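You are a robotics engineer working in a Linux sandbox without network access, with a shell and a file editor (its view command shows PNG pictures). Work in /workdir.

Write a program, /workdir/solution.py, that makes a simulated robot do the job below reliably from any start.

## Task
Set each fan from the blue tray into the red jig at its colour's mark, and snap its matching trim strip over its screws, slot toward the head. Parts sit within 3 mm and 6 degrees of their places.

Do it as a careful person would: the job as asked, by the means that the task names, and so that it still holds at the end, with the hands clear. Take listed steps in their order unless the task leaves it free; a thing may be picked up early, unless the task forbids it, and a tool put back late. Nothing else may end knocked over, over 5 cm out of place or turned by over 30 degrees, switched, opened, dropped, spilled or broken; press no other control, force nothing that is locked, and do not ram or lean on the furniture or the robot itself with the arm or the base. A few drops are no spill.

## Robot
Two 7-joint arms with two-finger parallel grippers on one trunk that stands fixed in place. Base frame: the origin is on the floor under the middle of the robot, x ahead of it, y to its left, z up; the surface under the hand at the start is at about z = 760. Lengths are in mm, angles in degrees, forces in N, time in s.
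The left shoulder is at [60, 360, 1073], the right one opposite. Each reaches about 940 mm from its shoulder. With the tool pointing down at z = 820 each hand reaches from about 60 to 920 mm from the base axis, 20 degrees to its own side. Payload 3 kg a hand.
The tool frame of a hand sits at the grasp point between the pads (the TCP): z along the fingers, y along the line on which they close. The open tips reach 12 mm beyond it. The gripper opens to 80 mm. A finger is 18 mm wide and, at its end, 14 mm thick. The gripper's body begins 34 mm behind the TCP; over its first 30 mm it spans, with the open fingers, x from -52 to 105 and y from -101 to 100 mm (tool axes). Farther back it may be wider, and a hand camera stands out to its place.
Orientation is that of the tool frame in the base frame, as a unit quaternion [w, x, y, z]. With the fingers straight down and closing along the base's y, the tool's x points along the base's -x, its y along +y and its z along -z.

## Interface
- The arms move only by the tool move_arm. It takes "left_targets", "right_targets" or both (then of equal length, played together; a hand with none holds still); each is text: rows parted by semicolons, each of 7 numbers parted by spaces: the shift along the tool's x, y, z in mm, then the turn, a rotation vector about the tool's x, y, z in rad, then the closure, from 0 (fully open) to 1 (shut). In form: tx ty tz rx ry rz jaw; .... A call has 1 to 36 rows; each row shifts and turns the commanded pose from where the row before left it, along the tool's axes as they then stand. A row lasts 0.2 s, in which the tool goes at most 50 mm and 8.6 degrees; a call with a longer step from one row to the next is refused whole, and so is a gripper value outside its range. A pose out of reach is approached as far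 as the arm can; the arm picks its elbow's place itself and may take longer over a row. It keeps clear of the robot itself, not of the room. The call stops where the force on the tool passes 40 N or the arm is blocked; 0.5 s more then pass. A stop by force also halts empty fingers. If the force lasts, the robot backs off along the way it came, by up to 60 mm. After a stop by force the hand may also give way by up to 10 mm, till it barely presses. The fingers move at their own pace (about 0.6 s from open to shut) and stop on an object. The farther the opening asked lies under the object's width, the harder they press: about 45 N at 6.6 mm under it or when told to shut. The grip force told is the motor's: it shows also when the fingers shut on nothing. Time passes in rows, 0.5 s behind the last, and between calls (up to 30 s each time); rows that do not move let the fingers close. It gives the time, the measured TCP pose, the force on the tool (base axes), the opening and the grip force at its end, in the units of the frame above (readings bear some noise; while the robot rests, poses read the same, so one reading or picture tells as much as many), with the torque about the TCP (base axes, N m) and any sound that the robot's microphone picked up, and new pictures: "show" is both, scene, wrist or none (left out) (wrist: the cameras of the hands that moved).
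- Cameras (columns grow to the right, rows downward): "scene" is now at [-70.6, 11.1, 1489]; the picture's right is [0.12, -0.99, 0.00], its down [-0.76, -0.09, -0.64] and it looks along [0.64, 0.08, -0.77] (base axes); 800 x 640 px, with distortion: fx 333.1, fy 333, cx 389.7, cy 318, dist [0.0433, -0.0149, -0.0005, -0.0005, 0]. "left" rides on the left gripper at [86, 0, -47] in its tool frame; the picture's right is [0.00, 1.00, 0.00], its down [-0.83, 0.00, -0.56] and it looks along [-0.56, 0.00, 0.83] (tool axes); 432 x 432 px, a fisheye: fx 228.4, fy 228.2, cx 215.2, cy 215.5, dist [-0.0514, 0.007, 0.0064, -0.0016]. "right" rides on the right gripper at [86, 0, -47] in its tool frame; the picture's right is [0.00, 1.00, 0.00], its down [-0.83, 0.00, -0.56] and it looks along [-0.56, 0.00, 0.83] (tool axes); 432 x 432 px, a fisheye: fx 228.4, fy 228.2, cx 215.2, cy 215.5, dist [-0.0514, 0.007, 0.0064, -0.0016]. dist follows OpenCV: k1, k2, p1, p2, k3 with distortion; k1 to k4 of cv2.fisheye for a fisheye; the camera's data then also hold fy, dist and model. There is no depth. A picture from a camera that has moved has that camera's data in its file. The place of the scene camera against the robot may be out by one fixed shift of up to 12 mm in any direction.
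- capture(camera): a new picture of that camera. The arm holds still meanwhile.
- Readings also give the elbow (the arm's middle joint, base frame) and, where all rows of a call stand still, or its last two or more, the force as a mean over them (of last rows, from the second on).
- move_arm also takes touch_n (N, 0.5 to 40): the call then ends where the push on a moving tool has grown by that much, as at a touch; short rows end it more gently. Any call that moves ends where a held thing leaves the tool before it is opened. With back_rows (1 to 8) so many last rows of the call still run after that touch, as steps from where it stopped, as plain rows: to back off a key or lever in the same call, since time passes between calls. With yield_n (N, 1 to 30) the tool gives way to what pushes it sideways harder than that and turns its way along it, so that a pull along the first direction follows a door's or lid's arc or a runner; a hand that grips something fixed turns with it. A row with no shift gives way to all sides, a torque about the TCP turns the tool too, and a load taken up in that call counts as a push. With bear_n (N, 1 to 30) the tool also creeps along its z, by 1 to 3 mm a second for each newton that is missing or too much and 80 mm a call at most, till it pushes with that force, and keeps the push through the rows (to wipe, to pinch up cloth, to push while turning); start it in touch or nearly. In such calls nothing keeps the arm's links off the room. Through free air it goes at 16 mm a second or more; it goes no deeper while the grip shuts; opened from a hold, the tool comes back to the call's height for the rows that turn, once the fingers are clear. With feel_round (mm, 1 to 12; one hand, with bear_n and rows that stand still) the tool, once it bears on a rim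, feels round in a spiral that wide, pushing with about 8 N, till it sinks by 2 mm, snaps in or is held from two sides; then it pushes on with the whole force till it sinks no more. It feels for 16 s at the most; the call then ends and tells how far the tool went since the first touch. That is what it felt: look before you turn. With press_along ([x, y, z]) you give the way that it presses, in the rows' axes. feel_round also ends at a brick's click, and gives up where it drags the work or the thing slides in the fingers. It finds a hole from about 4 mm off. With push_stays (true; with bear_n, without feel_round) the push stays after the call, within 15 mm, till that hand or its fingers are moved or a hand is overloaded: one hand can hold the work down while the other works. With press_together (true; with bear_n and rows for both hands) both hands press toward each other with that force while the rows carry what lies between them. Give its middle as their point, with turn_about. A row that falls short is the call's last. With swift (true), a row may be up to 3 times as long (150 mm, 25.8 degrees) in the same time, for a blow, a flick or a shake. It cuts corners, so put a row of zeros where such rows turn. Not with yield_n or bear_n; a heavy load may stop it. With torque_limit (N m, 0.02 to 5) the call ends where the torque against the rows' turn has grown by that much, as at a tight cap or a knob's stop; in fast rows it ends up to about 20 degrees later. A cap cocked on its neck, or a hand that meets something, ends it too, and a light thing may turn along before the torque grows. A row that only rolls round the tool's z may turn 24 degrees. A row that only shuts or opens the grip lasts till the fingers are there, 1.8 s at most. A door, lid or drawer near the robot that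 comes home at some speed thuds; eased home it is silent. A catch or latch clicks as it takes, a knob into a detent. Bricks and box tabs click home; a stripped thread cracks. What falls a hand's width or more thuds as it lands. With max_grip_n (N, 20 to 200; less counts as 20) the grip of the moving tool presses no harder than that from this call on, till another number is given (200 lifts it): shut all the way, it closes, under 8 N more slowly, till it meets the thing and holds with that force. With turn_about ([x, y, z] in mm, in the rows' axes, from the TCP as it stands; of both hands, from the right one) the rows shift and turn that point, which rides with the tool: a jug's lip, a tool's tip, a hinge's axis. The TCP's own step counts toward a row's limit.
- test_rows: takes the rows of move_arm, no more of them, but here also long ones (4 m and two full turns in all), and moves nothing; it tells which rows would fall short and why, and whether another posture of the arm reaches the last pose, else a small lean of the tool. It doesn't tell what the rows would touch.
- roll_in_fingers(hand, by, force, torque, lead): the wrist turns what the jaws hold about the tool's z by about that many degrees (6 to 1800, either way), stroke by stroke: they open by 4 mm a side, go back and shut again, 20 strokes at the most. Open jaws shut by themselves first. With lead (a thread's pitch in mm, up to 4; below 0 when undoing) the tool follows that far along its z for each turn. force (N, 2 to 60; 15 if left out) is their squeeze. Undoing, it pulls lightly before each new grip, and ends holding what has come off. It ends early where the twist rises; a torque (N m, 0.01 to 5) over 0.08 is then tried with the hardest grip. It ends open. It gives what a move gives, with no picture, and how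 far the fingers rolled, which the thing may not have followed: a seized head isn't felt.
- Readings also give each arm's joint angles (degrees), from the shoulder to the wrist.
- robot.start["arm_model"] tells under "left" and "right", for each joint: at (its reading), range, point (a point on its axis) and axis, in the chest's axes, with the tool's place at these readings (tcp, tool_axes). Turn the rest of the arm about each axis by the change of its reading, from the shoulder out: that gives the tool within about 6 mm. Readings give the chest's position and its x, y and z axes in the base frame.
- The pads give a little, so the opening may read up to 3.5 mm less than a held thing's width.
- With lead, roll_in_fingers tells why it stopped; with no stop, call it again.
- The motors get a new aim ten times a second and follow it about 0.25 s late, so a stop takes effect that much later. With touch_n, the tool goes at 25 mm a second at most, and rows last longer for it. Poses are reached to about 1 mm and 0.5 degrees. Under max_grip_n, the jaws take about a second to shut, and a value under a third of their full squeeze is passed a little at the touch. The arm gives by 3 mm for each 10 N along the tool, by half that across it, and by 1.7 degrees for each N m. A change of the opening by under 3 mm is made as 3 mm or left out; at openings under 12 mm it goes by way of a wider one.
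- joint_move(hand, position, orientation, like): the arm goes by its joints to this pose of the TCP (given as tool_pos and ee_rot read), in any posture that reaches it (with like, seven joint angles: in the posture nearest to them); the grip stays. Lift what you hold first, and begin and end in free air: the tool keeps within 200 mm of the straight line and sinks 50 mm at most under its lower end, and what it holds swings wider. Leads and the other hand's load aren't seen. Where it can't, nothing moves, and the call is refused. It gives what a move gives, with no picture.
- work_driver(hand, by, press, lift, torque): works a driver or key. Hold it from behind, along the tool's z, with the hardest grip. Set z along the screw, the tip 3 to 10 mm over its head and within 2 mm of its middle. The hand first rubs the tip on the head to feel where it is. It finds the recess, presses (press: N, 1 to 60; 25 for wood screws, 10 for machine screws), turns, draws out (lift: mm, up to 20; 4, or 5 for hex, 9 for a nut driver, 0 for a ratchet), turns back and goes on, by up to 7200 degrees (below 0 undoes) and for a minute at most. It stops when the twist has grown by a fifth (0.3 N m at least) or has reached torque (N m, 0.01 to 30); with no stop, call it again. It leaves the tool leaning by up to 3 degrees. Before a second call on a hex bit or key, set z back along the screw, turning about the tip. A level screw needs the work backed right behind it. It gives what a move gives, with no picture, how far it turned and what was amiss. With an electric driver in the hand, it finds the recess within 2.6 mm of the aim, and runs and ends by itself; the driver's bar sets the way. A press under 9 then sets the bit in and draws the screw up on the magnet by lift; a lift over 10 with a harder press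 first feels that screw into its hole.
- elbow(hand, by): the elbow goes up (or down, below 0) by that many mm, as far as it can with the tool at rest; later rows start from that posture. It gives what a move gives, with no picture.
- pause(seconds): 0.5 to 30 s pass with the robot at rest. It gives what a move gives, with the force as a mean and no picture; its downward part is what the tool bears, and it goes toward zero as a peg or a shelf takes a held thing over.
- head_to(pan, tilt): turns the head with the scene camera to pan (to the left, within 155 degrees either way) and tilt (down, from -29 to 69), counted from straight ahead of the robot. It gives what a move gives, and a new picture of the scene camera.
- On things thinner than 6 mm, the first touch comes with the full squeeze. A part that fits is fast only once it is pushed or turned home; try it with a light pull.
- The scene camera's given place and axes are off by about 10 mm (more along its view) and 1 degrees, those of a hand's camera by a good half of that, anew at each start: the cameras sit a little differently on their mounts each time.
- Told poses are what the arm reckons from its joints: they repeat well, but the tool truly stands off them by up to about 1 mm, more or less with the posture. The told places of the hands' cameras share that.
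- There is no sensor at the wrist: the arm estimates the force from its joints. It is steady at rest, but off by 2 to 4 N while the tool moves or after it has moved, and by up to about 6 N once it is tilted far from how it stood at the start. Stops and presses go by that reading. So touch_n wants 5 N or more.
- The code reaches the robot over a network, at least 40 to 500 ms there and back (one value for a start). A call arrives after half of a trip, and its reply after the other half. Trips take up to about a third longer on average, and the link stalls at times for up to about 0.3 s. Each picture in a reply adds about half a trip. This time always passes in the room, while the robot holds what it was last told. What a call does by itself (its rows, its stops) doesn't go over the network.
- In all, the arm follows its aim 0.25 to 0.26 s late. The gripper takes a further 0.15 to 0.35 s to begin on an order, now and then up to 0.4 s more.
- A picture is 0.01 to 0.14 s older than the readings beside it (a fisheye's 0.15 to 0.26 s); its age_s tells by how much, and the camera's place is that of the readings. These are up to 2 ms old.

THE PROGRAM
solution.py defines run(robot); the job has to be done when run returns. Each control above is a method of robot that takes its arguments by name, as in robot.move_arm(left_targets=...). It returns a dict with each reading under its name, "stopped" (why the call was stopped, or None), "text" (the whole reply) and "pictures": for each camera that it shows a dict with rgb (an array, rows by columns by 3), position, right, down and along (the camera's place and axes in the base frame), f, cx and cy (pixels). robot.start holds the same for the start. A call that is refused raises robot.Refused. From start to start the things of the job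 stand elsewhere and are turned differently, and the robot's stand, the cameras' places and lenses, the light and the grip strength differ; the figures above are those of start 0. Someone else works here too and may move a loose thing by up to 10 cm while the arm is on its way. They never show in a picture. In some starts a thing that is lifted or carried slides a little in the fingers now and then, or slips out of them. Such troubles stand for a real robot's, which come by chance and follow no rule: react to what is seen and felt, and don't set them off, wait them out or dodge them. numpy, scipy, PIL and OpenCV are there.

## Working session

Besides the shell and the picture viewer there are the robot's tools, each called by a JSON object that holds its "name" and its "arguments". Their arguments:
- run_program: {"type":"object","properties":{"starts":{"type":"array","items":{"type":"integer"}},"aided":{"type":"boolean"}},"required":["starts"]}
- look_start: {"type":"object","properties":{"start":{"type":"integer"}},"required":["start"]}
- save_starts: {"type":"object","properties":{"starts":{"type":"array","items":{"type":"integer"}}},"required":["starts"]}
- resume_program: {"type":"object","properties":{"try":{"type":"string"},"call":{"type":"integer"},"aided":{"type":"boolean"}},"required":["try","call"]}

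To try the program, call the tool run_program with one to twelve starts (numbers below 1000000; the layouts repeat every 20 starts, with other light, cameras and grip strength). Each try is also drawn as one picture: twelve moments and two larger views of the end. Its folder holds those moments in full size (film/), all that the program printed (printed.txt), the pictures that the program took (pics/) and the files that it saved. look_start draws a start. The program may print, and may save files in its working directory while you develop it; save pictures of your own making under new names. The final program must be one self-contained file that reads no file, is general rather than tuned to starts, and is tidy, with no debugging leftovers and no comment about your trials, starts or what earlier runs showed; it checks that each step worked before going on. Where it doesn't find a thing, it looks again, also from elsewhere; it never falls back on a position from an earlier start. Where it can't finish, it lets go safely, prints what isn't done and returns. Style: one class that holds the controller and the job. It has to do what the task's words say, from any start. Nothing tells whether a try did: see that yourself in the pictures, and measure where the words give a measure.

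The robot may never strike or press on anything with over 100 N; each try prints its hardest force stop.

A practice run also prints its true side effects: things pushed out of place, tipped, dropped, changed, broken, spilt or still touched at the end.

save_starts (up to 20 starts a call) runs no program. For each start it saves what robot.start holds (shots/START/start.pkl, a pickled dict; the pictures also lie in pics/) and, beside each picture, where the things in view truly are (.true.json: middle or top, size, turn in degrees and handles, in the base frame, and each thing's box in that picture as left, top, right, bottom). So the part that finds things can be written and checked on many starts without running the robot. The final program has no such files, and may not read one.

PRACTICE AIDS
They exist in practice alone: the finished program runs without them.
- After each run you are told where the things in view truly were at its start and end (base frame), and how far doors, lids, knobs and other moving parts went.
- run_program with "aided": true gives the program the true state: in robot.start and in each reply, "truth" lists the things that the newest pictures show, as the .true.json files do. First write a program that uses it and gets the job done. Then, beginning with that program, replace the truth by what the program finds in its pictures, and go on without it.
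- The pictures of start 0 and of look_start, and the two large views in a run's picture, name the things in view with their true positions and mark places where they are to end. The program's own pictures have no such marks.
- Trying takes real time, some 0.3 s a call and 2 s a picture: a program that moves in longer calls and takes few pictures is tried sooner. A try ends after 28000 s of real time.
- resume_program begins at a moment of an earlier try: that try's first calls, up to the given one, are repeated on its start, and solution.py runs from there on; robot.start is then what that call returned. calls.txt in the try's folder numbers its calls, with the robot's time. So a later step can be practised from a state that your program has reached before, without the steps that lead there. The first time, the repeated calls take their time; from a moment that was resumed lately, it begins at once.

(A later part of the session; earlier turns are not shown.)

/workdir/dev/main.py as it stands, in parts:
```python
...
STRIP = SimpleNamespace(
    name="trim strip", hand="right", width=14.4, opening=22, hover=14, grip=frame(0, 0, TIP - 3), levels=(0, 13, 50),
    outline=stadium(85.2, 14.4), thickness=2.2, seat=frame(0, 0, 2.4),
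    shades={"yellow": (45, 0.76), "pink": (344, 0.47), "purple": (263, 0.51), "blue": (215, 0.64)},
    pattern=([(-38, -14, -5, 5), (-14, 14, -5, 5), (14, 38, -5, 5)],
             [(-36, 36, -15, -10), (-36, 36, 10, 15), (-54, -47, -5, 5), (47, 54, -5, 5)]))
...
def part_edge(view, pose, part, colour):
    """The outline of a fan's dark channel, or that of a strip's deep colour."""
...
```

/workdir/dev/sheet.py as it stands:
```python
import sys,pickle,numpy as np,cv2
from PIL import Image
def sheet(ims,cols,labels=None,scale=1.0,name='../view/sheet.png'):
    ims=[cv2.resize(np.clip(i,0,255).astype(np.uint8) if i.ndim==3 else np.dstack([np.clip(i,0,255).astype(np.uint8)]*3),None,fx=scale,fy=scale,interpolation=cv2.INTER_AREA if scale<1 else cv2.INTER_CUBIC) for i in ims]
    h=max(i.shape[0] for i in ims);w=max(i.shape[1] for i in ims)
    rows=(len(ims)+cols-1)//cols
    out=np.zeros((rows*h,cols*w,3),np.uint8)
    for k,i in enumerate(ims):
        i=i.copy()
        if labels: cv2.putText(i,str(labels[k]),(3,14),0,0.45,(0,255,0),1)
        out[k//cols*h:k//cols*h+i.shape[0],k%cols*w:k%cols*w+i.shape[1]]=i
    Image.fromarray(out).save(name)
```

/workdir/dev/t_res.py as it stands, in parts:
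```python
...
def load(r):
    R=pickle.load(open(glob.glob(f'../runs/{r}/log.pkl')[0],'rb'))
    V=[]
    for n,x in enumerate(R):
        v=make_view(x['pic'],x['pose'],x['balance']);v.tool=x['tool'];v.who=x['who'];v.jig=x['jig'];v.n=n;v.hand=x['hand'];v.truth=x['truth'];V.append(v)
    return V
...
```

{"name": "run_program", "arguments": {"starts": [2,21,23,24,25,26,27,28], "aided": true}}

```text
start 2: the program ran to its end; ended at 347 s after 231 calls; force stops 0; side effects: none; picture: runs/009_start2/film.png
truly, at the start (base frame, mm): pink tray fan middle [649.0, 214.0, 789.0], turned -9.0 degrees; blue tray fan middle [672.0, 360.0, 789.0], turned -9.0 degrees; yellow tray fan middle [637.0, 141.0, 789.0], turned -9.0 degrees; purple tray fan middle [660.0, 287.0, 789.0], turned -9.0 degrees; pink trim strip middle [645.0, -353.0, 777.0], turned 0.0 degrees; blue trim strip middle [645.0, -441.0, 777.0], turned 0.0 degrees; yellow trim strip middle [645.0, -309.0, 777.0], turned 0.0 degrees; purple trim strip middle [645.0, -397.0, 777.0], turned 0.0 degrees; fan tray middle [656.0, 251.0, 767.0], turned -99.0 degrees; trim strip middle [865.0, 215.0, 801.0], turned 0.0 degrees; trim strip middle [865.0, 40.0, 801.0], turned 0.0 degrees; finished hand fan middle [876.0, 215.0, 783.0], turned 0.0 degrees; finished hand fan middle [876.0, 40.0, 783.0], turned 0.0 degrees; carton flap middle [927.0, -210.0, 950.0], turned to -0.0 degrees (shut 0.0, open 150.0)
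truly, at the end (base frame, mm): pink tray fan middle [668.0, 14.0, 797.0], turned 0.0 degrees; blue tray fan middle [668.0, -62.0, 797.0], turned 0.0 degrees; yellow tray fan middle [668.0, -138.0, 797.0], turned 0.0 degrees; purple tray fan middle [668.0, -214.0, 797.0], turned 0.0 degrees; pink trim strip middle [627.0, 14.0, 813.0], turned 0.0 degrees; blue trim strip middle [627.0, -62.0, 813.0], turned 0.0 degrees; yellow trim strip middle [627.0, -138.0, 813.0], turned 0.0 degrees; purple trim strip middle [627.0, -214.0, 813.0], turned 0.0 degrees; fan tray middle [656.0, 251.0, 767.0], turned -99.0 degrees
truly, parts that move: carton flap turns from 0 (shut) to 150 (open) degrees: -0 at the start, -0 to -0 on the way, -0 at the end; carton flap turns from 0 (shut) to 150 (open) degrees: -0 at the start, -0 to -0 on the way, -0 at the end; carton flap turns from 0 (shut) to 150 (open) degrees: 125 at the start, 125 to 125 on the way, 125 at the end; fan head turns from 0 (shut) to 80 (open) degrees: 0 at the start, 0 to 0 on the way, 0 at the end; top pedestal drawer slides from 0 (shut) to 455 (open) mm: 0 at the start, 0 to 0 on the way, 0 at the end; fan impeller turns from 0 (shut) to 360 (open) degrees: 0 at the start, 0 to 0 on the way, 0 at the end; fan head turns from 0 (shut) to 80 (open) degrees: 0 at the start, 0 to 0 on the way, 0 at the end; fan head turns from 0 (shut) to 80 (open) degrees: 0 at the start, 0 to 0 on the way, 0 at the end

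start 21: the program ran to its end; ended at 327 s after 235 calls; force stops 1, the hardest at 40 N; side effects: none; picture: runs/009_start21/film.png
truly, at the start (base frame, mm): pink tray fan middle [628.0, 279.0, 789.0], turned 2.0 degrees; blue tray fan middle [622.0, 427.0, 789.0], turned 2.0 degrees; yellow tray fan middle [631.0, 205.0, 789.0], turned 2.0 degrees; purple tray fan middle [625.0, 353.0, 789.0], turned 2.0 degrees; pink trim strip middle [595.0, -303.0, 777.0], turned 0.0 degrees; blue trim strip middle [595.0, -391.0, 777.0], turned 0.0 degrees; yellow trim strip middle [595.0, -259.0, 777.0], turned 0.0 degrees; purple trim strip middle [595.0, -347.0, 777.0], turned 0.0 degrees; fan tray middle [628.0, 316.0, 767.0], turned -88.0 degrees; batch card middle [820.0, -320.0, 760.0], turned -90.0 degrees; carton flap middle [877.0, -160.0, 950.0], turned to -0.0 degrees (shut 0.0, open 150.0); fan carton middle [880.0, -160.0, 855.0], turned -90.0 degrees; trim strip middle [815.0, 265.0, 801.0], turned 0.0 degrees; trim strip middle [815.0, 90.0, 801.0], turned 0.0 degrees; finished hand fan middle [826.0, 265.0, 783.0], turned 0.0 degrees
truly, at the end (base frame, mm): pink tray fan middle [618.0, 64.0, 797.0], turned 0.0 degrees; blue tray fan middle [618.0, -12.0, 797.0], turned 0.0 degrees; yellow tray fan middle [618.0, -88.0, 797.0], turned 0.0 degrees; purple tray fan middle [618.0, -164.0, 797.0], turned 1.0 degrees; pink trim strip middle [577.0, 64.0, 813.0], turned 0.0 degrees; blue trim strip middle [577.0, -12.0, 813.0], turned 0.0 degrees; yellow trim strip middle [577.0, -88.0, 813.0], turned 0.0 degrees; purple trim strip middle [577.0, -164.0, 813.0], turned 1.0 degrees; fan tray middle [628.0, 317.0, 767.0],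 turned -88.0 degrees
truly, parts that move: carton flap turns from 0 (shut) to 150 (open) degrees: -0 at the start, -0 to 125 on the way, -0 at the end; carton flap turns from 0 (shut) to 150 (open) degrees: -0 at the start, -0 to -0 on the way, -0 at the end; carton flap turns from 0 (shut) to 150 (open) degrees: 125 at the start, 125 to 125 on the way, 125 at the end; fan head turns from 0 (shut) to 80 (open) degrees: 0 at the start, 0 to 0 on the way, 0 at the end; top pedestal drawer slides from 0 (shut) to 455 (open) mm: 0 at the start, 0 to 0 on the way, 0 at the end; fan impeller turns from 0 (shut) to 360 (open) degrees: 0 at the start, 0 to 0 on the way, 0 at the end; fan head turns from 0 (shut) to 80 (open) degrees: 0 at the start, 0 to 0 on the way, 0 at the end; fan head turns from 0 (shut) to 80 (open) degrees: 0 at the start, 0 to 0 on the way, 0 at the end
The yellow trim strip: the fan does not lie home in its nest.

start 23: the program ran to its end; ended at 327 s after 230 calls; force stops 0; side effects: none; picture: runs/009_start23/film.png
truly, at the start (base frame, mm): pink tray fan middle [614.0, 358.0, 789.0], turned -3.0 degrees; blue tray fan middle [620.0, 506.0, 789.0], turned -3.0 degrees; yellow tray fan middle [611.0, 284.0, 789.0], turned -3.0 degrees; purple tray fan middle [617.0, 432.0, 789.0], turned -3.0 degrees; pink trim strip middle [595.0, -203.0, 777.0], turned 0.0 degrees; blue trim strip middle [595.0, -291.0, 777.0], turned 0.0 degrees; yellow trim strip middle [595.0, -159.0, 777.0], turned 0.0 degrees; purple trim strip middle [595.0, -247.0, 777.0], turned 0.0 degrees; carton flap middle [877.0, -60.0, 950.0], turned to -0.0 degrees (shut 0.0, open 150.0); fan carton middle [880.0, -60.0, 855.0], turned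 -90.0 degrees; batch card middle [820.0, -220.0, 760.0], turned -90.0 degrees; carton flap middle [932.0, 50.0, 979.0], turned to 125.0 degrees (shut 0.0, open 150.0); fan carton middle [880.0, 50.0, 855.0], turned -90.0 degrees; fan tray middle [617.0, 395.0, 767.0], turned -92.0 degrees; trim strip middle [815.0, 190.0, 801.0], turned 0.0 degrees; finished hand fan middle [826.0, 190.0, 783.0], turned 0.0 degrees
truly, at the end (base frame, mm): pink tray fan middle [619.0, 164.0, 797.0], turned 0.0 degrees; blue tray fan middle [619.0, 88.0, 797.0], turned 0.0 degrees; yellow tray fan middle [618.0, 12.0, 797.0], turned 0.0 degrees; purple tray fan middle [618.0, -64.0, 797.0], turned 0.0 degrees; pink trim strip middle [578.0, 164.0, 813.0], turned 0.0 degrees; blue trim strip middle [577.0, 88.0, 813.0], turned 0.0 degrees; yellow trim strip middle [577.0, 12.0, 813.0], turned 0.0 degrees; purple trim strip middle [577.0, -64.0, 813.0], turned 0.0 degrees; fan tray middle [617.0, 395.0, 767.0], turned -92.0 degrees
truly, parts that move: carton flap turns from 0 (shut) to 150 (open) degrees: -0 at the start, -0 to -0 on the way, -0 at the end; carton flap turns from 0 (shut) to 150 (open) degrees: 125 at the start, 125 to 125 on the way, 125 at the end; fan head turns from 0 (shut) to 80 (open) degrees: 0 at the start, 0 to 0 on the way, 0 at the end; top pedestal drawer slides from 0 (shut) to 455 (open) mm: 0 at the start, 0 to 0 on the way, 0 at the end; fan impeller turns from 0 (shut) to 360 (open) degrees: 0 at the start, 0 to 0 on the way, 0 at the end; carton flap turns from 0 (shut) to 150 (open) degrees: -0 at the start, -0 to -0 on the way, -0 at the end; fan head turns from 0 (shut) to 80 (open) degrees: 0 at the start, 0 to 0 on the way, 0 at the end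; fan head turns from 0 (shut) to 80 (open) degrees: 0 at the start, 0 to 0 on the way, 0 at the end

start 24: the program ran to its end; ended at 427 s after 262 calls; force stops 0; side effects: none; picture: runs/009_start24/film.png
truly, at the start (base frame, mm): pink tray fan middle [545.0, 234.0, 789.0], turned 1.0 degrees; blue tray fan middle [542.0, 382.0, 789.0], turned 1.0 degrees; yellow tray fan middle [546.0, 160.0, 789.0], turned 1.0 degrees; purple tray fan middle [544.0, 308.0, 789.0], turned 1.0 degrees; pink trim strip middle [545.0, -353.0, 777.0], turned 0.0 degrees; blue trim strip middle [545.0, -441.0, 777.0], turned 0.0 degrees; yellow trim strip middle [545.0, -309.0, 777.0], turned 0.0 degrees; purple trim strip middle [545.0, -397.0, 777.0], turned 0.0 degrees; fan tray middle [545.0, 271.0, 767.0], turned -89.0 degrees; trim strip middle [765.0, 215.0, 801.0], turned 0.0 degrees; carton flap middle [827.0, -210.0, 950.0], turned to -0.0 degrees (shut 0.0, open 150.0); trim strip middle [765.0, 40.0, 801.0], turned 0.0 degrees; finished hand fan middle [776.0, 215.0, 783.0], turned 0.0 degrees; batch card middle [770.0, -370.0, 760.0], turned -90.0 degrees; finished hand fan middle [776.0, 40.0, 783.0], turned 0.0 degrees; fan carton middle [830.0, -210.0, 855.0], turned -90.0 degrees
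truly, at the end (base frame, mm): pink tray fan middle [568.0, 14.0, 797.0], turned 0.0 degrees; blue tray fan middle [568.0, -62.0, 797.0], turned 0.0 degrees; yellow tray fan middle [568.0, -138.0, 797.0], turned 0.0 degrees; purple tray fan middle [568.0, -214.0, 797.0], turned 0.0 degrees; pink trim strip middle [527.0, 14.0, 813.0], turned 0.0 degrees; blue trim strip middle [527.0, -62.0, 814.0], turned 0.0 degrees; yellow trim strip middle [526.0, -138.0, 813.0], turned 1.0 degrees; purple trim strip middle [527.0, -214.0, 813.0], turned 0.0 degrees; fan tray middle [545.0, 271.0, 767.0], turned -89.0 degrees; trim strip middle [765.0, 215.0, 801.0], turned 0.0 degrees; finished hand fan middle [776.0, 215.0, 783.0], turned 0.0 degrees
truly, parts that move: carton flap turns from 0 (shut) to 150 (open) degrees: -0 at the start, -0 to 125 on the way, -0 at the end; carton flap turns from 0 (shut) to 150 (open) degrees: -0 at the start, -0 to -0 on the way, -0 at the end; carton flap turns from 0 (shut) to 150 (open) degrees: 125 at the start, 125 to 125 on the way, 125 at the end; fan head turns from 0 (shut) to 80 (open) degrees: 0 at the start, 0 to 0 on the way, 0 at the end; top pedestal drawer slides from 0 (shut) to 455 (open) mm: 0 at the start, 0 to 0 on the way, 0 at the end; fan impeller turns from 0 (shut) to 360 (open) degrees: 0 at the start, 0 to 0 on the way, 0 at the end; fan head turns from 0 (shut) to 80 (open) degrees: 0 at the start, 0 to 0 on the way, 0 at the end; fan head turns from 0 (shut) to 80 (open) degrees: 0 at the start, 0 to 0 on the way, 0 at the end
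The blue trim strip: it has not dropped into its seat.
The blue trim strip: its place could not be measured.
The blue trim strip: something is in the fingers' way.
The blue trim strip: something is in the fingers' way.
The blue trim strip: something is in the fingers' way.
Not done: the blue fan has no strip snapped on.

start 25: the program ran to its end; ended at 360 s after 255 calls; force stops 0; side effects: none; picture: runs/009_start25/film.png
truly, at the start (base frame, mm): pink tray fan middle [592.0, 275.0, 789.0], turned 2.0 degrees; blue tray fan middle [587.0, 422.0, 789.0], turned 2.0 degrees; yellow tray fan middle [594.0, 201.0, 789.0], turned 2.0 degrees; purple tray fan middle [589.0, 348.0, 789.0], turned 2.0 degrees; pink trim strip middle [595.0, -303.0, 777.0], turned 0.0 degrees; blue trim strip middle [595.0, -391.0, 777.0], turned 0.0 degrees; yellow trim strip middle [595.0, -259.0, 777.0], turned 0.0 degrees; purple trim strip middle [595.0, -347.0, 777.0], turned 0.0 degrees; carton flap middle [877.0, -160.0, 950.0], turned to -0.0 degrees (shut 0.0, open 150.0); fan tray middle [592.0, 312.0, 767.0], turned -88.0 degrees; fan carton middle [880.0, -160.0, 855.0], turned -90.0 degrees; batch card middle [820.0, -320.0, 760.0], turned -90.0 degrees; trim strip middle [815.0, 90.0, 801.0], turned 0.0 degrees; trim strip middle [815.0, 265.0, 801.0], turned 0.0 degrees; fan carton middle [880.0, -50.0, 855.0], turned -90.0 degrees; finished hand fan middle [826.0, 90.0, 783.0], turned 0.0 degrees
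truly, at the end (base frame, mm): pink tray fan middle [619.0, 64.0, 797.0], turned 0.0 degrees; blue tray fan middle [618.0, -12.0, 797.0], turned 0.0 degrees; yellow tray fan middle [618.0, -88.0, 797.0], turned 0.0 degrees; purple tray fan middle [619.0, -164.0, 797.0], turned 0.0 degrees; pink trim strip middle [577.0, 64.0, 813.0], turned 0.0 degrees; blue trim strip middle [577.0, -12.0, 813.0], turned 0.0 degrees; yellow trim strip middle [577.0, -88.0, 813.0], turned 0.0 degrees; purple trim strip middle [577.0, -164.0, 813.0], turned -1.0 degrees; fan tray middle [592.0, 312.0, 767.0], turned -88.0 degrees
truly, parts that move: carton flap turns from 0 (shut) to 150 (open) degrees: -0 at the start, -0 to 125 on the way, -0 at the end; carton flap turns from 0 (shut) to 150 (open) degrees: -0 at the start, -0 to -0 on the way, -0 at the end; carton flap turns from 0 (shut) to 150 (open) degrees: 125 at the start, 125 to 125 on the way, 125 at the end; fan head turns from 0 (shut) to 80 (open) degrees: 0 at the start, 0 to 0 on the way, 0 at the end; top pedestal drawer slides from 0 (shut) to 455 (open) mm: 0 at the start, 0 to 0 on the way, 0 at the end; fan impeller turns from 0 (shut) to 360 (open) degrees: 0 at the start, 0 to 0 on the way, 0 at the end; fan head turns from 0 (shut) to 80 (open) degrees: 0 at the start, 0 to 0 on the way, 0 at the end; fan head turns from 0 (shut) to 80 (open) degrees: 0 at the start, 0 to 0 on the way, 0 at the end
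The pink fan: stopped in row 7 (left hand): the held thing left the tool.
The pink fan: something is in the fingers' way.
The pink fan: something is in the fingers' way.

start 26: the program ran to its end; ended at 448 s after 312 calls; force stops 1, the hardest at 40 N; side effects: none; picture: runs/009_start26/film.png
truly, at the start (base frame, mm): pink tray fan middle [667.0, 345.0, 789.0], turned 4.0 degrees; blue tray fan middle [657.0, 493.0, 789.0], turned 4.0 degrees; yellow tray fan middle [671.0, 272.0, 789.0], turned 4.0 degrees; purple tray fan middle [662.0, 419.0, 789.0], turned 4.0 degrees; pink trim strip middle [645.0, -203.0, 777.0], turned 0.0 degrees; blue trim strip middle [645.0, -291.0, 777.0], turned 0.0 degrees; yellow trim strip middle [645.0, -159.0, 777.0], turned 0.0 degrees; purple trim strip middle [645.0, -247.0, 777.0], turned 0.0 degrees; carton flap middle [927.0, -60.0, 950.0], turned to -0.0 degrees (shut 0.0, open 150.0); fan carton middle [930.0, -60.0, 855.0], turned -90.0 degrees; batch card middle [870.0, -220.0, 760.0], turned -90.0 degrees; fan tray middle [665.0, 383.0, 767.0], turned -86.0 degrees; fan carton middle [930.0, 50.0, 855.0], turned -90.0 degrees; carton flap middle [982.0, 50.0, 979.0], turned to 125.0 degrees (shut 0.0, open 150.0); trim strip middle [865.0, 190.0, 801.0], turned 0.0 degrees; trim strip middle [865.0, 365.0, 801.0], turned 0.0 degrees
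truly, at the end (base frame, mm): pink tray fan middle [669.0, 164.0, 797.0], turned 0.0 degrees; blue tray fan middle [668.0, 88.0, 797.0], turned 0.0 degrees; yellow tray fan middle [668.0, 12.0, 797.0], turned 0.0 degrees; purple tray fan middle [667.0, -64.0, 797.0], turned 0.0 degrees; pink trim strip middle [645.0, -203.0, 777.0], turned 0.0 degrees; blue trim strip middle [645.0, -291.0, 777.0], turned 0.0 degrees; yellow trim strip middle [627.0, 12.0, 814.0], turned 0.0 degrees; purple trim strip middle [645.0, -247.0, 777.0], turned 0.0 degrees; carton flap middle [927.0, -60.0, 950.0], turned to -0.0 degrees (shut 0.0, open 150.0); batch card middle [870.0, -220.0, 760.0], turned -90.0 degrees; fan tray middle [665.0, 383.0, 767.0], turned -86.0 degrees; fan carton middle [930.0, -60.0, 855.0], turned -90.0 degrees; fan carton middle [930.0, 50.0, 855.0], turned -90.0 degrees; carton flap middle [982.0, 50.0, 979.0], turned to 125.0 degrees (shut 0.0, open 150.0)
truly, parts that move: carton flap turns from 0 (shut) to 150 (open) degrees: -0 at the start, -0 to -0 on the way, -0 at the end; carton flap turns from 0 (shut) to 150 (open) degrees: 125 at the start, 125 to 125 on the way, 125 at the end; fan head turns from 0 (shut) to 80 (open) degrees: 0 at the start, 0 to 0 on the way, 0 at the end; top pedestal drawer slides from 0 (shut) to 455 (open) mm: 0 at the start, 0 to 0 on the way, 0 at the end; carton flap turns from 0 (shut) to 150 (open) degrees: -0 at the start, -0 to 125 on the way, -0 at the end; fan head turns from 0 (shut) to 80 (open) degrees: 0 at the start, 0 to 0 on the way, 0 at the end; fan head turns from 0 (shut) to 80 (open) degrees: 0 at the start, 0 to 0 on the way, 0 at the end; fan impeller turns from 0 (shut) to 360 (open) degrees: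 0 at the start, 0 to 0 on the way, 0 at the end
The yellow trim strip: it has not dropped into its seat.
The yellow trim strip: stopped in row 3 (right hand): the force on the tool passed its limit at 40 N (the readings are from after the stop).
The yellow trim strip: its place could not be measured.
The yellow trim strip: something is in the fingers' way.
The yellow trim strip: something is in the fingers' way.
The pink trim strip: something is in the fingers' way.
The pink trim strip: something is in the fingers' way.
The pink trim strip: something is in the fingers' way.
The pink trim strip: something is in the fingers' way.
The pink trim strip: something is in the fingers' way.
The purple trim strip: the fan does not lie home in its nest.
The purple trim strip: the fan does not lie home in its nest.
The purple trim strip: the fan does not lie home in its nest.
The purple trim strip: the fan does not lie home in its nest.
The purple trim strip: something is in the fingers' way.
The blue trim strip: the fan does not lie home in its nest.
The blue trim strip: the fan does not lie home in its nest.
The blue trim strip: the fan does not lie home in its nest.
The blue trim strip: the fan does not lie home in its nest.
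The blue trim strip: the fan does not lie home in its nest.
Not done: the yellow fan has no strip snapped on.
Not done: the pink fan has no strip snapped on.
Not done: the purple fan has no strip snapped on.
Not done: the blue fan has no strip snapped on.

start 27: the program ran to its end; ended at 415 s after 256 calls; force stops 0; side effects: none; picture: runs/009_start27/film.png
truly, at the start (base frame, mm): pink tray fan middle [571.0, 328.0, 789.0], turned 1.0 degrees; blue tray fan middle [567.0, 476.0, 789.0], turned 1.0 degrees; yellow tray fan middle [573.0, 254.0, 789.0], turned 1.0 degrees; purple tray fan middle [569.0, 402.0, 789.0], turned 1.0 degrees; pink trim strip middle [545.0, -253.0, 777.0], turned 0.0 degrees; blue trim strip middle [545.0, -341.0, 777.0], turned 0.0 degrees; yellow trim strip middle [545.0, -209.0, 777.0], turned 0.0 degrees; purple trim strip middle [545.0, -297.0, 777.0], turned 0.0 degrees; carton flap middle [827.0, -110.0, 950.0], turned to -0.0 degrees (shut 0.0, open 150.0); fan carton middle [830.0, -110.0, 855.0], turned -90.0 degrees; trim strip middle [765.0, 315.0, 801.0], turned 0.0 degrees; fan tray middle [571.0, 365.0, 767.0], turned -89.0 degrees; batch card middle [770.0, -270.0, 760.0], turned -90.0 degrees; carton flap middle [882.0, 0.0, 979.0], turned to 125.0 degrees (shut 0.0, open 150.0); finished hand fan middle [776.0, 315.0, 783.0], turned 0.0 degrees; trim strip middle [765.0, 140.0, 801.0], turned 0.0 degrees
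truly, at the end (base frame, mm): pink tray fan middle [568.0, 114.0, 797.0], turned 0.0 degrees; blue tray fan middle [568.0, 37.0, 797.0], turned 0.0 degrees; yellow tray fan middle [568.0, -38.0, 797.0], turned 0.0 degrees; purple tray fan middle [568.0, -114.0, 797.0], turned 0.0 degrees; pink trim strip middle [527.0, 114.0, 813.0], turned 0.0 degrees; blue trim strip middle [534.0, -162.0, 767.0], turned 0.0 degrees; yellow trim strip middle [527.0, -38.0, 813.0], turned 0.0 degrees; purple trim strip middle [527.0, -114.0, 813.0], turned 0.0 degrees; fan tray middle [571.0, 365.0, 767.0], turned -89.0 degrees; trim strip middle [765.0, 315.0, 801.0], turned 0.0 degrees; finished hand fan middle [776.0, 315.0, 783.0], turned 0.0 degrees
truly, parts that move: carton flap turns from 0 (shut) to 150 (open) degrees: -0 at the start, -0 to -0 on the way, -0 at the end; carton flap turns from 0 (shut) to 150 (open) degrees: 125 at the start, 125 to 125 on the way, 125 at the end; fan head turns from 0 (shut) to 80 (open) degrees: 0 at the start, 0 to 0 on the way, 0 at the end; carton flap turns from 0 (shut) to 150 (open) degrees: -0 at the start, -0 to 125 on the way, -0 at the end; top pedestal drawer slides from 0 (shut) to 455 (open) mm: 0 at the start, 0 to 0 on the way, 0 at the end; fan impeller turns from 0 (shut) to 360 (open) degrees: 0 at the start, 0 to 0 on the way, 0 at the end; fan head turns from 0 (shut) to 80 (open) degrees: 0 at the start, 0 to 0 on the way, 0 at the end; fan head turns from 0 (shut) to 80 (open) degrees: 0 at the start, 0 to 0 on the way, 0 at the end
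The blue trim strip: stopped in row 8 (right hand): the held thing left the tool.
The blue trim strip: something is in the fingers' way.
The blue trim strip: something is in the fingers' way.
The blue trim strip: something is in the fingers' way.
The blue trim strip: something is in the fingers' way.
Not done: the blue fan has no strip snapped on.

start 28: the program ran to its end; ended at 439 s after 229 calls; force stops 0; side effects: none; picture: runs/009_start28/film.png
truly, at the start (base frame, mm): pink tray fan middle [561.0, 352.0, 789.0], turned 2.0 degrees; blue tray fan middle [556.0, 500.0, 789.0], turned 2.0 degrees; yellow tray fan middle [564.0, 278.0, 789.0], turned 2.0 degrees; purple tray fan middle [558.0, 426.0, 789.0], turned 2.0 degrees; pink trim strip middle [545.0, -253.0, 777.0], turned 0.0 degrees; blue trim strip middle [545.0, -341.0, 777.0], turned 0.0 degrees; yellow trim strip middle [545.0, -209.0, 777.0], turned 0.0 degrees; purple trim strip middle [545.0, -297.0, 777.0], turned 0.0 degrees; carton flap middle [827.0, -110.0, 950.0], turned to -0.0 degrees (shut 0.0, open 150.0); fan tray middle [561.0, 389.0, 767.0], turned -88.0 degrees; fan carton middle [830.0, -110.0, 855.0], turned -90.0 degrees; carton flap middle [882.0, 0.0, 979.0], turned to 125.0 degrees (shut 0.0, open 150.0); batch card middle [770.0, -270.0, 760.0], turned -90.0 degrees; trim strip middle [765.0, 315.0, 801.0], turned 0.0 degrees; fan carton middle [830.0, 0.0, 855.0], turned -90.0 degrees; finished hand fan middle [776.0, 315.0, 783.0], turned 0.0 degrees
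truly, at the end (base frame, mm): pink tray fan middle [568.0, 114.0, 797.0], turned 0.0 degrees; blue tray fan middle [568.0, 38.0, 797.0], turned 0.0 degrees; yellow tray fan middle [569.0, -38.0, 797.0], turned 0.0 degrees; purple tray fan middle [568.0, -114.0, 797.0], turned 0.0 degrees; pink trim strip middle [527.0, 114.0, 813.0], turned 0.0 degrees; blue trim strip middle [527.0, 37.0, 813.0], turned 0.0 degrees; yellow trim strip middle [527.0, -38.0, 813.0], turned 0.0 degrees; purple trim strip middle [527.0, -114.0, 813.0], turned 0.0 degrees; fan tray middle [561.0, 390.0, 767.0], turned -88.0 degrees; trim strip middle [765.0, 315.0, 801.0], turned 0.0 degrees; finished hand fan middle [776.0, 315.0, 783.0], turned 0.0 degrees
truly, parts that move: carton flap turns from 0 (shut) to 150 (open) degrees: -0 at the start, -0 to -0 on the way, -0 at the end; carton flap turns from 0 (shut) to 150 (open) degrees: 125 at the start, 125 to 125 on the way, 125 at the end; fan head turns from 0 (shut) to 80 (open) degrees: 0 at the start, 0 to 0 on the way, 0 at the end; carton flap turns from 0 (shut) to 150 (open) degrees: -0 at the start, -0 to 125 on the way, -0 at the end; top pedestal drawer slides from 0 (shut) to 455 (open) mm: 0 at the start, 0 to 0 on the way, 0 at the end; fan impeller turns from 0 (shut) to 360 (open) degrees: 0 at the start, 0 to 0 on the way, 0 at the end; fan head turns from 0 (shut) to 80 (open) degrees: 0 at the start, 0 to 0 on the way, 0 at the end; fan head turns from 0 (shut) to 80 (open) degrees: 0 at the start, 0 to 0 on the way, 0 at the end
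```

```bash
cd /workdir; cut -c1-200 runs/009_start26/log.txt | grep -v "picture" | awk '/ r .*fit_strip/{f=1} f' | head -60
```

```text
#125 t=223.3 r fingers<take<bring<fit_strip [  -7.6 -208.2   21.8] F=[1.1, -0.2, 0.8] w=13.2   
  measure in_hand<take<bring<fit_strip strip yellow [40] pose [  -7.24 -207.22   13.31    0.1    -0.31    0.23] vs guess [ 0.68  1.29  0.52  0.27 -0.37 -0.16] 0.94
  measure in_hand<take<bring<fit_strip strip yellow [40] pose [  -7.25 -207.22   13.32    0.1    -0.31    0.23] vs guess [ 0.67  1.29  0.53  0.27 -0.36 -0.16] 0.94
#127 t=225.8 r lift [  -7.8 -208.2  119.2] F=[1.3, 0.5, -0.9] w=13.2 err [-0.1  0.2  0.3 -0.  -0.  -0. ]  
#128 t=228.0 r bring [-26.4 -38.6 119.1] F=[-0.6, 1.1, -0.3] w=13.2 err [-0.5  0.3 -0.2  0.1  0.1  0. ]  
#129 t=229.5 r bring [-26.  -39.1  72.1] F=[1.0, -0.7, -0.3] w=13.2 err [-0.2 -0.3 -0.6  0.1  0.1  0. ]  
  measure in_hand<bring<fit_strip strip yellow [41] pose [-26.06 -38.2   63.92   0.61  -0.14  -0.19] vs guess [-0.41  0.03  0.34  0.16  0.17 -0.07] 0.7
  measure in_hand<bring<fit_strip strip yellow [41] pose [-25.38 -38.37  59.73   0.39   4.81  -0.2 ] vs guess [ 0.25 -0.14 -3.86 -0.05  5.12 -0.08] 0.78
#131 t=231.3 r bring [-26.8 -39.   76.9] F=[1.0, 1.0, 0.6] w=13.2 err [ 0.3 -0.4  0.4  0.   0.   0. ]  
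  measure in_hand<bring<fit_strip strip yellow [42] pose [-25.74 -38.24  65.14   0.36  -0.06  -0.18] vs guess [-0.67  0.03  0.51 -0.02  0.29 -0.06] 0.74
  measure in_hand<bring<fit_strip strip yellow [42] pose [-25.74 -38.23  65.14   0.36  -0.06  -0.18] vs guess [-0.66  0.03  0.5  -0.02  0.29 -0.06] 0.74
#133 t=233.6 r fit_strip [-27.3 -38.4  64.2] F=[1.3, 1.6, 1.3] w=13.2 err [-0.2  0.2 -0.3  0.   0.   0. ]  
#134 t=236.0 r fingers<fit_strip [-27.3 -38.3  64.2] F=[1.3, 1.6, 1.3] w=20.5   
#135 t=237.3 r lift [-27.3 -38.5  84.4] F=[1.0, -0.3, 1.1] w=20.5 err [ 0.1 -0.1  0.2 -0.   0.  -0. ]  
#136 t=238.8 r  [  8.3 -37.3 114.7] F=[0.1, -0.4, 0.3] w=20.5 err [-0.6  0.3  0.  -0.2 -0.3 -0.2]  
#138 t=240.8 r  [-25.4 -38.1  82. ] F=[1.9, 0.6, 0.7] w=20.5 err [ 0.7 -0.2  0.3  0.1  0.2  0. ]  
  measure strip_in_seat<fit_strip strip yellow [43, 44] pose [-26.28 -37.6   52.33   0.21   1.04   0.01] vs guess [-0.22  0.27  1.63 -0.14  1.04  0.01] 0.99
#140 t=243.1 r let_go [-25.4 -38.6 129.1] F=[1.2, 0.4, 0.1] w=20.5 err [ 0.  -0.4 -0.2 -0.  -0.  -0. ]  
#141 t=244.4 r  [  8.4 -37.5 131.3] F=[1.0, 0.8, 0.2] w=20.5 err [-0.2  0.2 -0.   0.2  0.3 -0.2]  
  detect approach<take<bring<fit_strip strip yellow 45 [ -30.48  -38.32   34.88 -179.85   -0.92   -0.26]
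#143 t=251.0 r  [-66.  -38.3 112.9] F=[0.7, 1.1, 0.1] w=20.5 err [-0.4  0.3 -0.9 -0.5 -0.5  0.2]  
  detect approach<take<bring<fit_strip strip yellow 46 [ -42.7   -37.78   28.48 -179.9     4.08   -0.12]
#145 t=253.4 r  [-45.8 -37.3  61.3] F=[0.7, 0.4, 3.2] w=20.5 err [-2.5  0.6  9.8  0.1  1.3 -0. ] stopped in row 3 (right hand): the force on the tool passed its limit  ['stops so far: 1, the hardest a
#146 t=255.1 r let_go [-46.8 -37.6 128.8] F=[0.4, 0.5, -0.8] w=20.5 err [-0.9 -0.2 -0.5 -0.  -0.1  0. ]  ['stops so far: 1, the hardest at 40 N']
#147 t=260.8 r  [  8.8 -38.1 131.6] F=[0.2, -0.1, -0.6] w=20.5 err [ 0.2 -0.4  0.3  0.1  0.1 -0. ]  ['stops so far: 1, the hardest at 40 N']
  detect approach<take<bring<fit_strip strip yellow 47 [-23.47 -37.81  25.82  -0.28   3.87   0.31]
#149 t=263.0 r  [ 11.8 -37.9 104.5] F=[1.9, 0.7, 0.9] w=20.5 err [ 0.4  0.3 -0.3  0.2  0.1 -0.1]  ['stops so far: 1, the hardest at 40 N']
  detect approach<take<bring<fit_strip strip yellow 48 [-31.16 -37.58  55.67  -0.03  -2.59   0.04]
#151 t=265.2 r  [  3.1 -38.1 135.6] F=[1.4, 1.3, 0.1] w=20.5 err [-0.7 -0.3  0.9 -0.5 -0.3  0.2]  ['stops so far: 1, the hardest at 40 N']
  detect approach<take<bring<fit_strip strip yellow 49 [-33.09 -37.32  58.36   0.14  -5.27  -0.07]
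#153 t=267.7 r  [-33.9 -38.2  80.5] F=[1.9, 0.6, -0.2] w=20.5 err [ 0.1 -0.9 -0.8  0.1  0.2 -0.3]  ['stops so far: 1, the hardest at 40 N']
  measure approach<take<bring<fit_strip strip yellow [49, 50] pose [-33.76 -37.33  56.58   0.12 -12.96  -0.03] vs guess [-0.83 -0.01 -1.71 -0.02 -7.69  0.04] 0.61
#155 t=269.7 r  [  1.7 -37.3 138.2] F=[0.0, 0.8, 0.2] w=20.5 err [-0.1  0.2  0.8 -0.1  0.1  0.3]  ['stops so far: 1, the hardest at 40 N']
  detect approach<take<bring<fit_strip strip yellow 51 [-33.37 -37.32  59.1   -0.01  -4.6   -0.03]
#157 t=272.1 r  [-33.6 -36.8  82. ] F=[0.6, 0.1, 0.6] w=20.5 err [ 0.5  0.5 -0.1  0.1 -0.2 -0.2]  ['stops so far: 1, the hardest at 40 N']
  measure approach<take<bring<fit_strip strip yellow [51, 52] pose [-35.36 -37.25  63.87  -0.17  -4.69   0.18] vs guess [-1.6   0.07  4.92 -0.16 -0.09  0.2 ] 0.59
#159 t=274.3 r  [  1.  -37.4 137.3] F=[0.2, 0.4, 1.4] w=20.5 err [-0.6  0.1 -0.8  0.1  0.1 -0. ]  ['stops so far: 1, the hardest at 40 N']
  detect approach<take<bring<fit_strip strip yellow 53 [-33.69 -37.06  58.97  -0.06  -4.69   0.05]
#161 t=276.6 r  [-34.  -37.4  82.7] F=[0.5, 0.7, 0.1] w=20.5 err [ 0.5 -0.3  0.7  0.  -0.1 -0. ]  ['stops so far: 1, the hardest at 40 N']
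  measure approach<take<bring<fit_strip strip yellow [53, 54] pose [-34.32 -37.11  58.18  -0.02 -11.93   0.09] vs guess [-0.69 -0.05 -0.74  0.05 -7.24  0.04] 0.61
#163 t=278.6 r let_go [-33.6 -38.1 128.6] F=[1.0, 1.3, -0.2] w=20.5 err [ 0.4 -0.6 -0.7  0.1  0.1 -0. ]  ['stops so far: 1, the hardest at 40 N']
#164 t=280.2 r  [  8.3 -37.1 131.6] F=[-0.4, 0.4, 0.4] w=20.5 err [-0.3  0.6  0.3 -0.2 -0.2  0.1]  ['stops so far: 1, the hardest at 40 N']
  detect approach<take<bring<fit_strip strip yellow 55 [-22.88 -37.95  25.5  179.66  -4.65  -0.31]
#166 t=286.8 r  [-57.8 -38.6 120.5] F=[0.4, 0.7, -0.1] w=20.5 err [ 0.2 -0.6  1.2 -0.  -0.2 -0.1]  ['stops so far: 1, the hardest at 40 N']
#167 t=288.0 r  [-57.9 -37.7 104.5] F=[1.4, 0.0, 1.3] w=20.5 err [ 0.1  0.2 -0.  -0.2  0.2 -0.2]  ['stops so far: 1, the hardest at 40 N']
  detect approach<take<bring<fit_strip strip yellow 56 None
#169 t=290.3 r  [-58.  -37.9 118.8] F=[0.3, 1.1, 0.0] w=20.5 err [-0.1 -0.1 -0.5 -0.   0.2  0. ]  ['stops so far: 1, the hardest at 40 N']
#170 t=296.0 r  [-22.6 -38.9 210.7] F=[1.9, 0.4, 0.3] w=20.5 err [ 0.5 -0.5  0.8  0.5 -0.1  0.5]  ['stops so far: 1, the hardest at 40 N']
  detect survey<approach<take<bring strip yellow 57 [ -18.05  -38.46   12.86 -179.83   -4.23    0.08]
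#172 t=302.9 r  [-54.2 -38.3 119. ] F=[1.2, 0.1, -0.2] w=20.5 err [-1.   0.5 -0.3  0.  -0.  -0.1]  ['stops so far: 1, the hardest at 40 N']
#173 t=304.3 r  [-52.6 -38.9  91.8] F=[1.5, 0.9, 0.3] w=20.5 err [ 0.6 -0.2 -0.1 -0.1 -0.  -0.1]  ['stops so far: 1, the hardest at 40 N']
  detect approach<take<bring<fit_strip strip yellow 58 None
#175 t=306.5 r  [-52.4 -39.  119.7] F=[0.7, 1.3, -0.2] w=20.5 err [ 0.2  0.   0.4  0.  -0.   0. ]  ['stops so far: 1, the hardest at 40 N']
#176 t=310.4 r  [-33.  -39.7 169.1] F=[0.3, 0.5, 0.4] w=20.5 err [-14.8  -1.  -40.8 -81.2   0.2   0.3]  ['right hand out of reach, approached as far as the arm can: row 13 (row 13: joint 7 at its end 
  detect survey<approach<take<bring strip yellow 59 [-26.2  -41.26  48.23  -0.3    0.83  -0.46]
#178 t=312.5 r  [-33.2 -39.6 168.9] F=[0.4, 0.6, 0.6] w=20.5 err [-41.9   2.   41.6 -81.1   0.1   0.2]  ['right hand out of reach, approached as far as the arm can: row 1 (row 1: joint 7 at its end (1
  detect approach<take<bring<fit_strip strip yellow 60 [-26.34 -41.67  47.66   0.13   0.18  -0.45]
#180 t=314.5 r  [-33.2 -39.6 168.9] F=[0.5, 0.7, 0.5] w=20.5 err [ -6.8   2.3  49.6 -81.5  -0.1   0.2]  ['right hand out of reach, approached as far as the arm can: row 1 (row 1: joint 7 at its end (1
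#181 t=315.6 r  [-33.2 -39.6 168.9] F=[0.4, 0.7, 0.5] w=20.5 err [ -6.8   2.3  98.2 -81.5  -0.1   0.2]  ['right hand out of reach, approached as far as the arm can: row 1 (row 1: joint 7 at its end (1
  measure approach<take<bring<fit_strip strip yellow [60, 61] pose [-26.34 -42.08  46.77   0.32  -0.19  -1.02] vs guess [-0.   -0.4  -0.89  0.19 -0.37 -0.56] 0.86
```

```bash
cd /workdir; cut -c1-200 runs/009_start21/log.txt | grep -v "picture" | grep -B12 -A8 "passed its limit"
```

```text
#15 t=27.8 r park [-184.7 -399.7  251.3] F=[1.0, -0.5, -1.0] w=0.0 err [-0.9  0.1 -0.6 -0.3  0.1  0.2]  
#16 t=31.2 l  [  9.    0.7 169.6] F=[-1.5, -1.3, -0.1] w=0.0 err [-1.   0.7 -0.4 -0.1 -0.  -0.1]  
  camera left 1 [ 87.82  -0.79 -52.43] jig [600.29 -49.28 763.03  -0.43  -0.    -0.01] 1.0
#18 t=34.2 l  [  0.8  -0.  119.6] F=[-0.5, 0.3, 1.0] w=0.0 err [ 0.8 -0.  -0.4 -0.1  0.1  0.2]  
  camera left 2 [ 84.78  -0.44 -51.77] jig [602.96 -49.03 762.43  -0.49   0.03  -0.04] 1.0
#20 t=37.1 l  [  9.5 110.6 130.1] F=[-1.0, -0.6, 1.1] w=0.0 err [-0.5  0.6  0.1  0.1 -0.3  0.2]  
  camera left 3 [ 85.03  -0.24 -51.34] jig [602.72 -49.19 762.29  -0.17   0.    -0.05] 1.0
#22 t=40.0 l  [  0.2  -0.7 120.6] F=[0.5, -0.2, 0.1] w=0.0 err [ 0.2 -0.7  0.6  0.1  0.1 -0.1]  
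  camera left 4 [ 85.55  -0.81 -51.19] jig [602.89 -49.62 762.     0.04  -0.08  -0.06] 1.0
#24 t=43.0 l  [ 72.4  76.4 125.4] F=[0.3, -2.1, 0.8] w=0.0 err [ 0.3  0.5  0.4  0.1 -0.2 -0.1]  
#25 t=44.4 l  [71.8 75.7 54.7] F=[-1.3, -0.1, 0.3] w=0.0 err [-0.2 -0.3 -0.3 -0.2 -0.  -0.1]  
  camera left 5 [ 85.59  -0.85 -50.88] jig [602.91 -49.62 761.8    0.03  -0.1   -0.05] 1.0
#27 t=48.2 l calibrate [71.4 75.5 17.6] F=[-1.5, -2.1, 1.6] w=10.0 err [-0.4 -0.3 42.8  0.1  0.  -0. ] stopped in row 14 (left hand): the force on the tool passed its limit  ['stops so far: 1, the har
#28 t=50.0 l lift [ 70.9  75.8 117.8] F=[0.2, -1.6, -1.8] w=0.0 err [-0.6  0.4  0.2 -0.  -0.  -0. ]  ['stops so far: 1, the hardest at 40 N']
  camera left 5 [ 85.58  -0.87 -56.57] jig [602.92 -49.62 767.5    0.04  -0.11  -0.05] 1.0
#29 t=52.6 l  [  0.9 320.  210. ] F=[-0.2, -0.3, 0.9] w=38.1 err [ 0.9  0.  -0.   0.  -0.2 -0.1]  ['stops so far: 1, the hardest at 40 N']
  detect survey<approach<take<bring fan yellow 10 [-13.91 253.77  40.13   1.35  -1.32   0.1 ]
  detect survey<approach<take<bring fan pink 10 [-16.17 326.78  37.91   2.12  -1.8    0.08]
  detect survey<approach<take<bring fan purple 10 [-19.45 399.77  40.23   2.79  -1.21   0.02]
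  detect survey<approach<take<bring fan blue 10 [-21.95 473.72  39.05   2.93  -2.07  -0.02]
#31 t=55.9 l  [ 23.4 254.6 119. ] F=[0.7, -0.5, -1.3] w=38.1 err [-0.8 -0.  -0.7 -0.1  0.3 -0. ]  ['stops so far: 1, the hardest at 40 N']
```

```bash
cd /workdir/dev; cat > t_y.py <<'E'
from t_res import *
V=load('009_start26');W=load('009_start24')
ims=[]
def crops(v,box):
    y0,y1,x0,x1=box;rgb=v.rgb[y0:y1,x0:x1];h=v.hsv[y0:y1,x0:x1]
    e=part_edge(v,np.eye(4),STRIP,'yellow').image[y0:y1,x0:x1]
    return np.hstack([255*(np.clip(rgb,0,255)/255)**.7,np.dstack([e/e.max()*255]*3),np.dstack([h[...,1]*255]*3)])
ims=[crops(V[40],(215,365,175,255)),crops(V[41],(215,365,175,255)),crops(V[43],(70,220,175,255)),crops(V[44],(170,320,175,255))]
sheet(ims,2,None,3.8)
E
python t_y.py; cd ..; cut -c1-200 runs/009_start24/log.txt | grep -v "picture" | awk '/strip blue/&&/approach<take<bring<fit/&&!/survey/{f=1} f' | head -32
```

```text
  detect approach<take<bring<fit_strip strip blue 62 [  -8.39 -340.87   13.27    0.08    0.19    0.16]
#209 t=343.0 r  [  -8.4 -340.8   36.3] F=[-0.4, 0.0, -0.1] w=21.9 err [-0.   0.2  0.1 -0.1 -0.2 -0.1]  
  measure approach<take<bring<fit_strip strip blue [62, 63] pose [  -8.25 -340.66   13.03   -0.19    0.07    0.25] vs guess [ 0.14  0.22 -0.24 -0.26 -0.13  0.09] 0.96
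#211 t=345.0 r take<bring [  -7.9 -340.2   21.1] F=[0.8, -0.6, -0.5] w=21.9 err [ 0.4  0.4 -0.9  0.2  0.3  0.3]  
#212 t=347.3 r fingers<take<bring<fit_strip [  -8.  -340.1   21.3] F=[1.3, -1.5, -0.4] w=13.2   
  measure in_hand<take<bring<fit_strip strip blue [64] pose [  -8.39 -339.26   13.02   -0.09   -0.23    0.25] vs guess [-0.14  1.39 -0.02  0.1  -0.29  0.  ] 0.93
  measure in_hand<take<bring<fit_strip strip blue [64] pose [  -8.4  -339.26   13.02   -0.09   -0.22    0.25] vs guess [-0.15  1.4  -0.01  0.09 -0.29 -0.  ] 0.93
#214 t=349.7 r lift [  -8.4 -340.6  119.3] F=[0.5, -1.0, 0.1] w=13.2 err [-0.3 -0.3  0.5  0.  -0.   0. ]  
#215 t=353.0 r bring [-27.   37.5 119.7] F=[1.4, -0.7, 0.2] w=13.2 err [-1.2  0.3  0.   0.   0.1  0.1]  
#216 t=354.5 r bring [-25.3  36.3  71.4] F=[-0.5, -1.2, 0.9] w=13.2 err [ 0.5 -1.  -0.6  0.  -0.3  0. ]  
  measure in_hand<bring<fit_strip strip blue [65] pose [-25.05  37.14  62.3    0.5   -0.44   0.03] vs guess [ 0.6   0.01 -0.75  0.13  0.13  0.02] 0.7
  measure in_hand<bring<fit_strip strip blue [65] pose [-25.07  37.14  62.31   0.49  -0.43   0.03] vs guess [ 0.57  0.01 -0.73  0.13  0.14  0.02] 0.71
#218 t=356.6 r fit_strip [-25.5  37.7  61.7] F=[1.3, -1.6, 2.0] w=13.2 err [ 0.3  0.4  1.7 -0.1 -0.  -0.1]  
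#219 t=358.9 r fingers<fit_strip [-25.9  37.8  61.6] F=[-0.3, -1.2, 3.1] w=20.1   
#220 t=360.1 r lift [-25.9  37.6  79.9] F=[-0.1, -1.3, -1.1] w=20.1 err [ 0.  -0.2 -1.7  0.   0.   0. ]  
#221 t=361.5 r  [  8.6  38.4 115. ] F=[-0.1, -0.7, -0.7] w=20.1 err [-0.4  0.1  0.3  0.   0.3 -0.2]  
#223 t=363.5 r  [-25.2  38.   82.1] F=[0.2, -1.6, -0.7] w=20.1 err [ 0.9 -0.1  0.4  0.  -0.3  0.2]  
  measure strip_in_seat<fit_strip strip blue [66, 67] pose [-26.24  38.97  52.27   0.07   0.83   0.17] vs guess [-0.19  0.86  1.57 -0.25  0.83  0.17] 0.99
#225 t=365.5 r let_go [-25.5  37.4 129.6] F=[1.5, -1.8, -0.1] w=20.1 err [-0.3 -0.5 -0.1  0.   0.   0. ]  
#226 t=366.7 r  [  9.4  39.5 131.3] F=[-0.8, -1.5, -0.3] w=20.1 err [ 0.7  0.7 -0.   0.3  0.1  0. ]  
  detect approach<take<bring<fit_strip strip blue 68 [ -22.08   38.82   25.86 -179.86   -3.83   -0.07]
#228 t=373.2 r  [-57.7  38.7 119.7] F=[0.3, -1.0, -0.4] w=20.1 err [-0.6  0.2  0.1 -0.1 -0.3 -0.2]  
#229 t=374.4 r  [-57.2  38.8 104.7] F=[0.2, -1.5, -0.3] w=20.1 err [-0.1  0.2 -0.1  0.2  0.5  0.2]  
  detect approach<take<bring<fit_strip strip blue 69 [-43.65  38.15  38.21   0.19  -4.53   0.15]
#231 t=376.6 r  [-57.   38.2 119.3] F=[-0.1, -0.7, -1.1] w=20.1 err [ 0.2 -0.5 -0.3 -0.  -0.  -0. ]  
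#232 t=380.6 r  [-28.1  38.2 118.1] F=[-0.1, -1.8, -0.7] w=20.1 err [-19.4   0.1   0.8 -73.1   0.   -0.3]  ['right hand out of reach, approached as far as the arm can: row 15 (row 15: joint 7 at its e
  detect approach<take<bring<fit_strip strip blue 70 [ -27.16   20.01   26.53 -178.92    0.97    0.05]
#234 t=385.3 r  [-62.4  19.1 119.2] F=[0.0, -1.2, 0.2] w=20.1 err [-0.1 -0.1 -0.4 -0.2 -0.  -0.3]  
#235 t=386.5 r  [-62.4  19.3 106.1] F=[1.8, -0.8, -0.5] w=20.1 err [-0.2  0.1  0.6 -0.   0.   0.1]  
  detect approach<take<bring<fit_strip strip blue 71 [-44.13  40.7   35.82 179.69   3.18  -0.17]
#237 t=388.5 r  [-79.4  41.  114.5] F=[0.1, -0.9, -0.9] w=20.1 err [-0.2  0.3 -0.3  0.2 -0.5  0.2]  
  detect approach<take<bring<fit_strip strip blue 72 None
```

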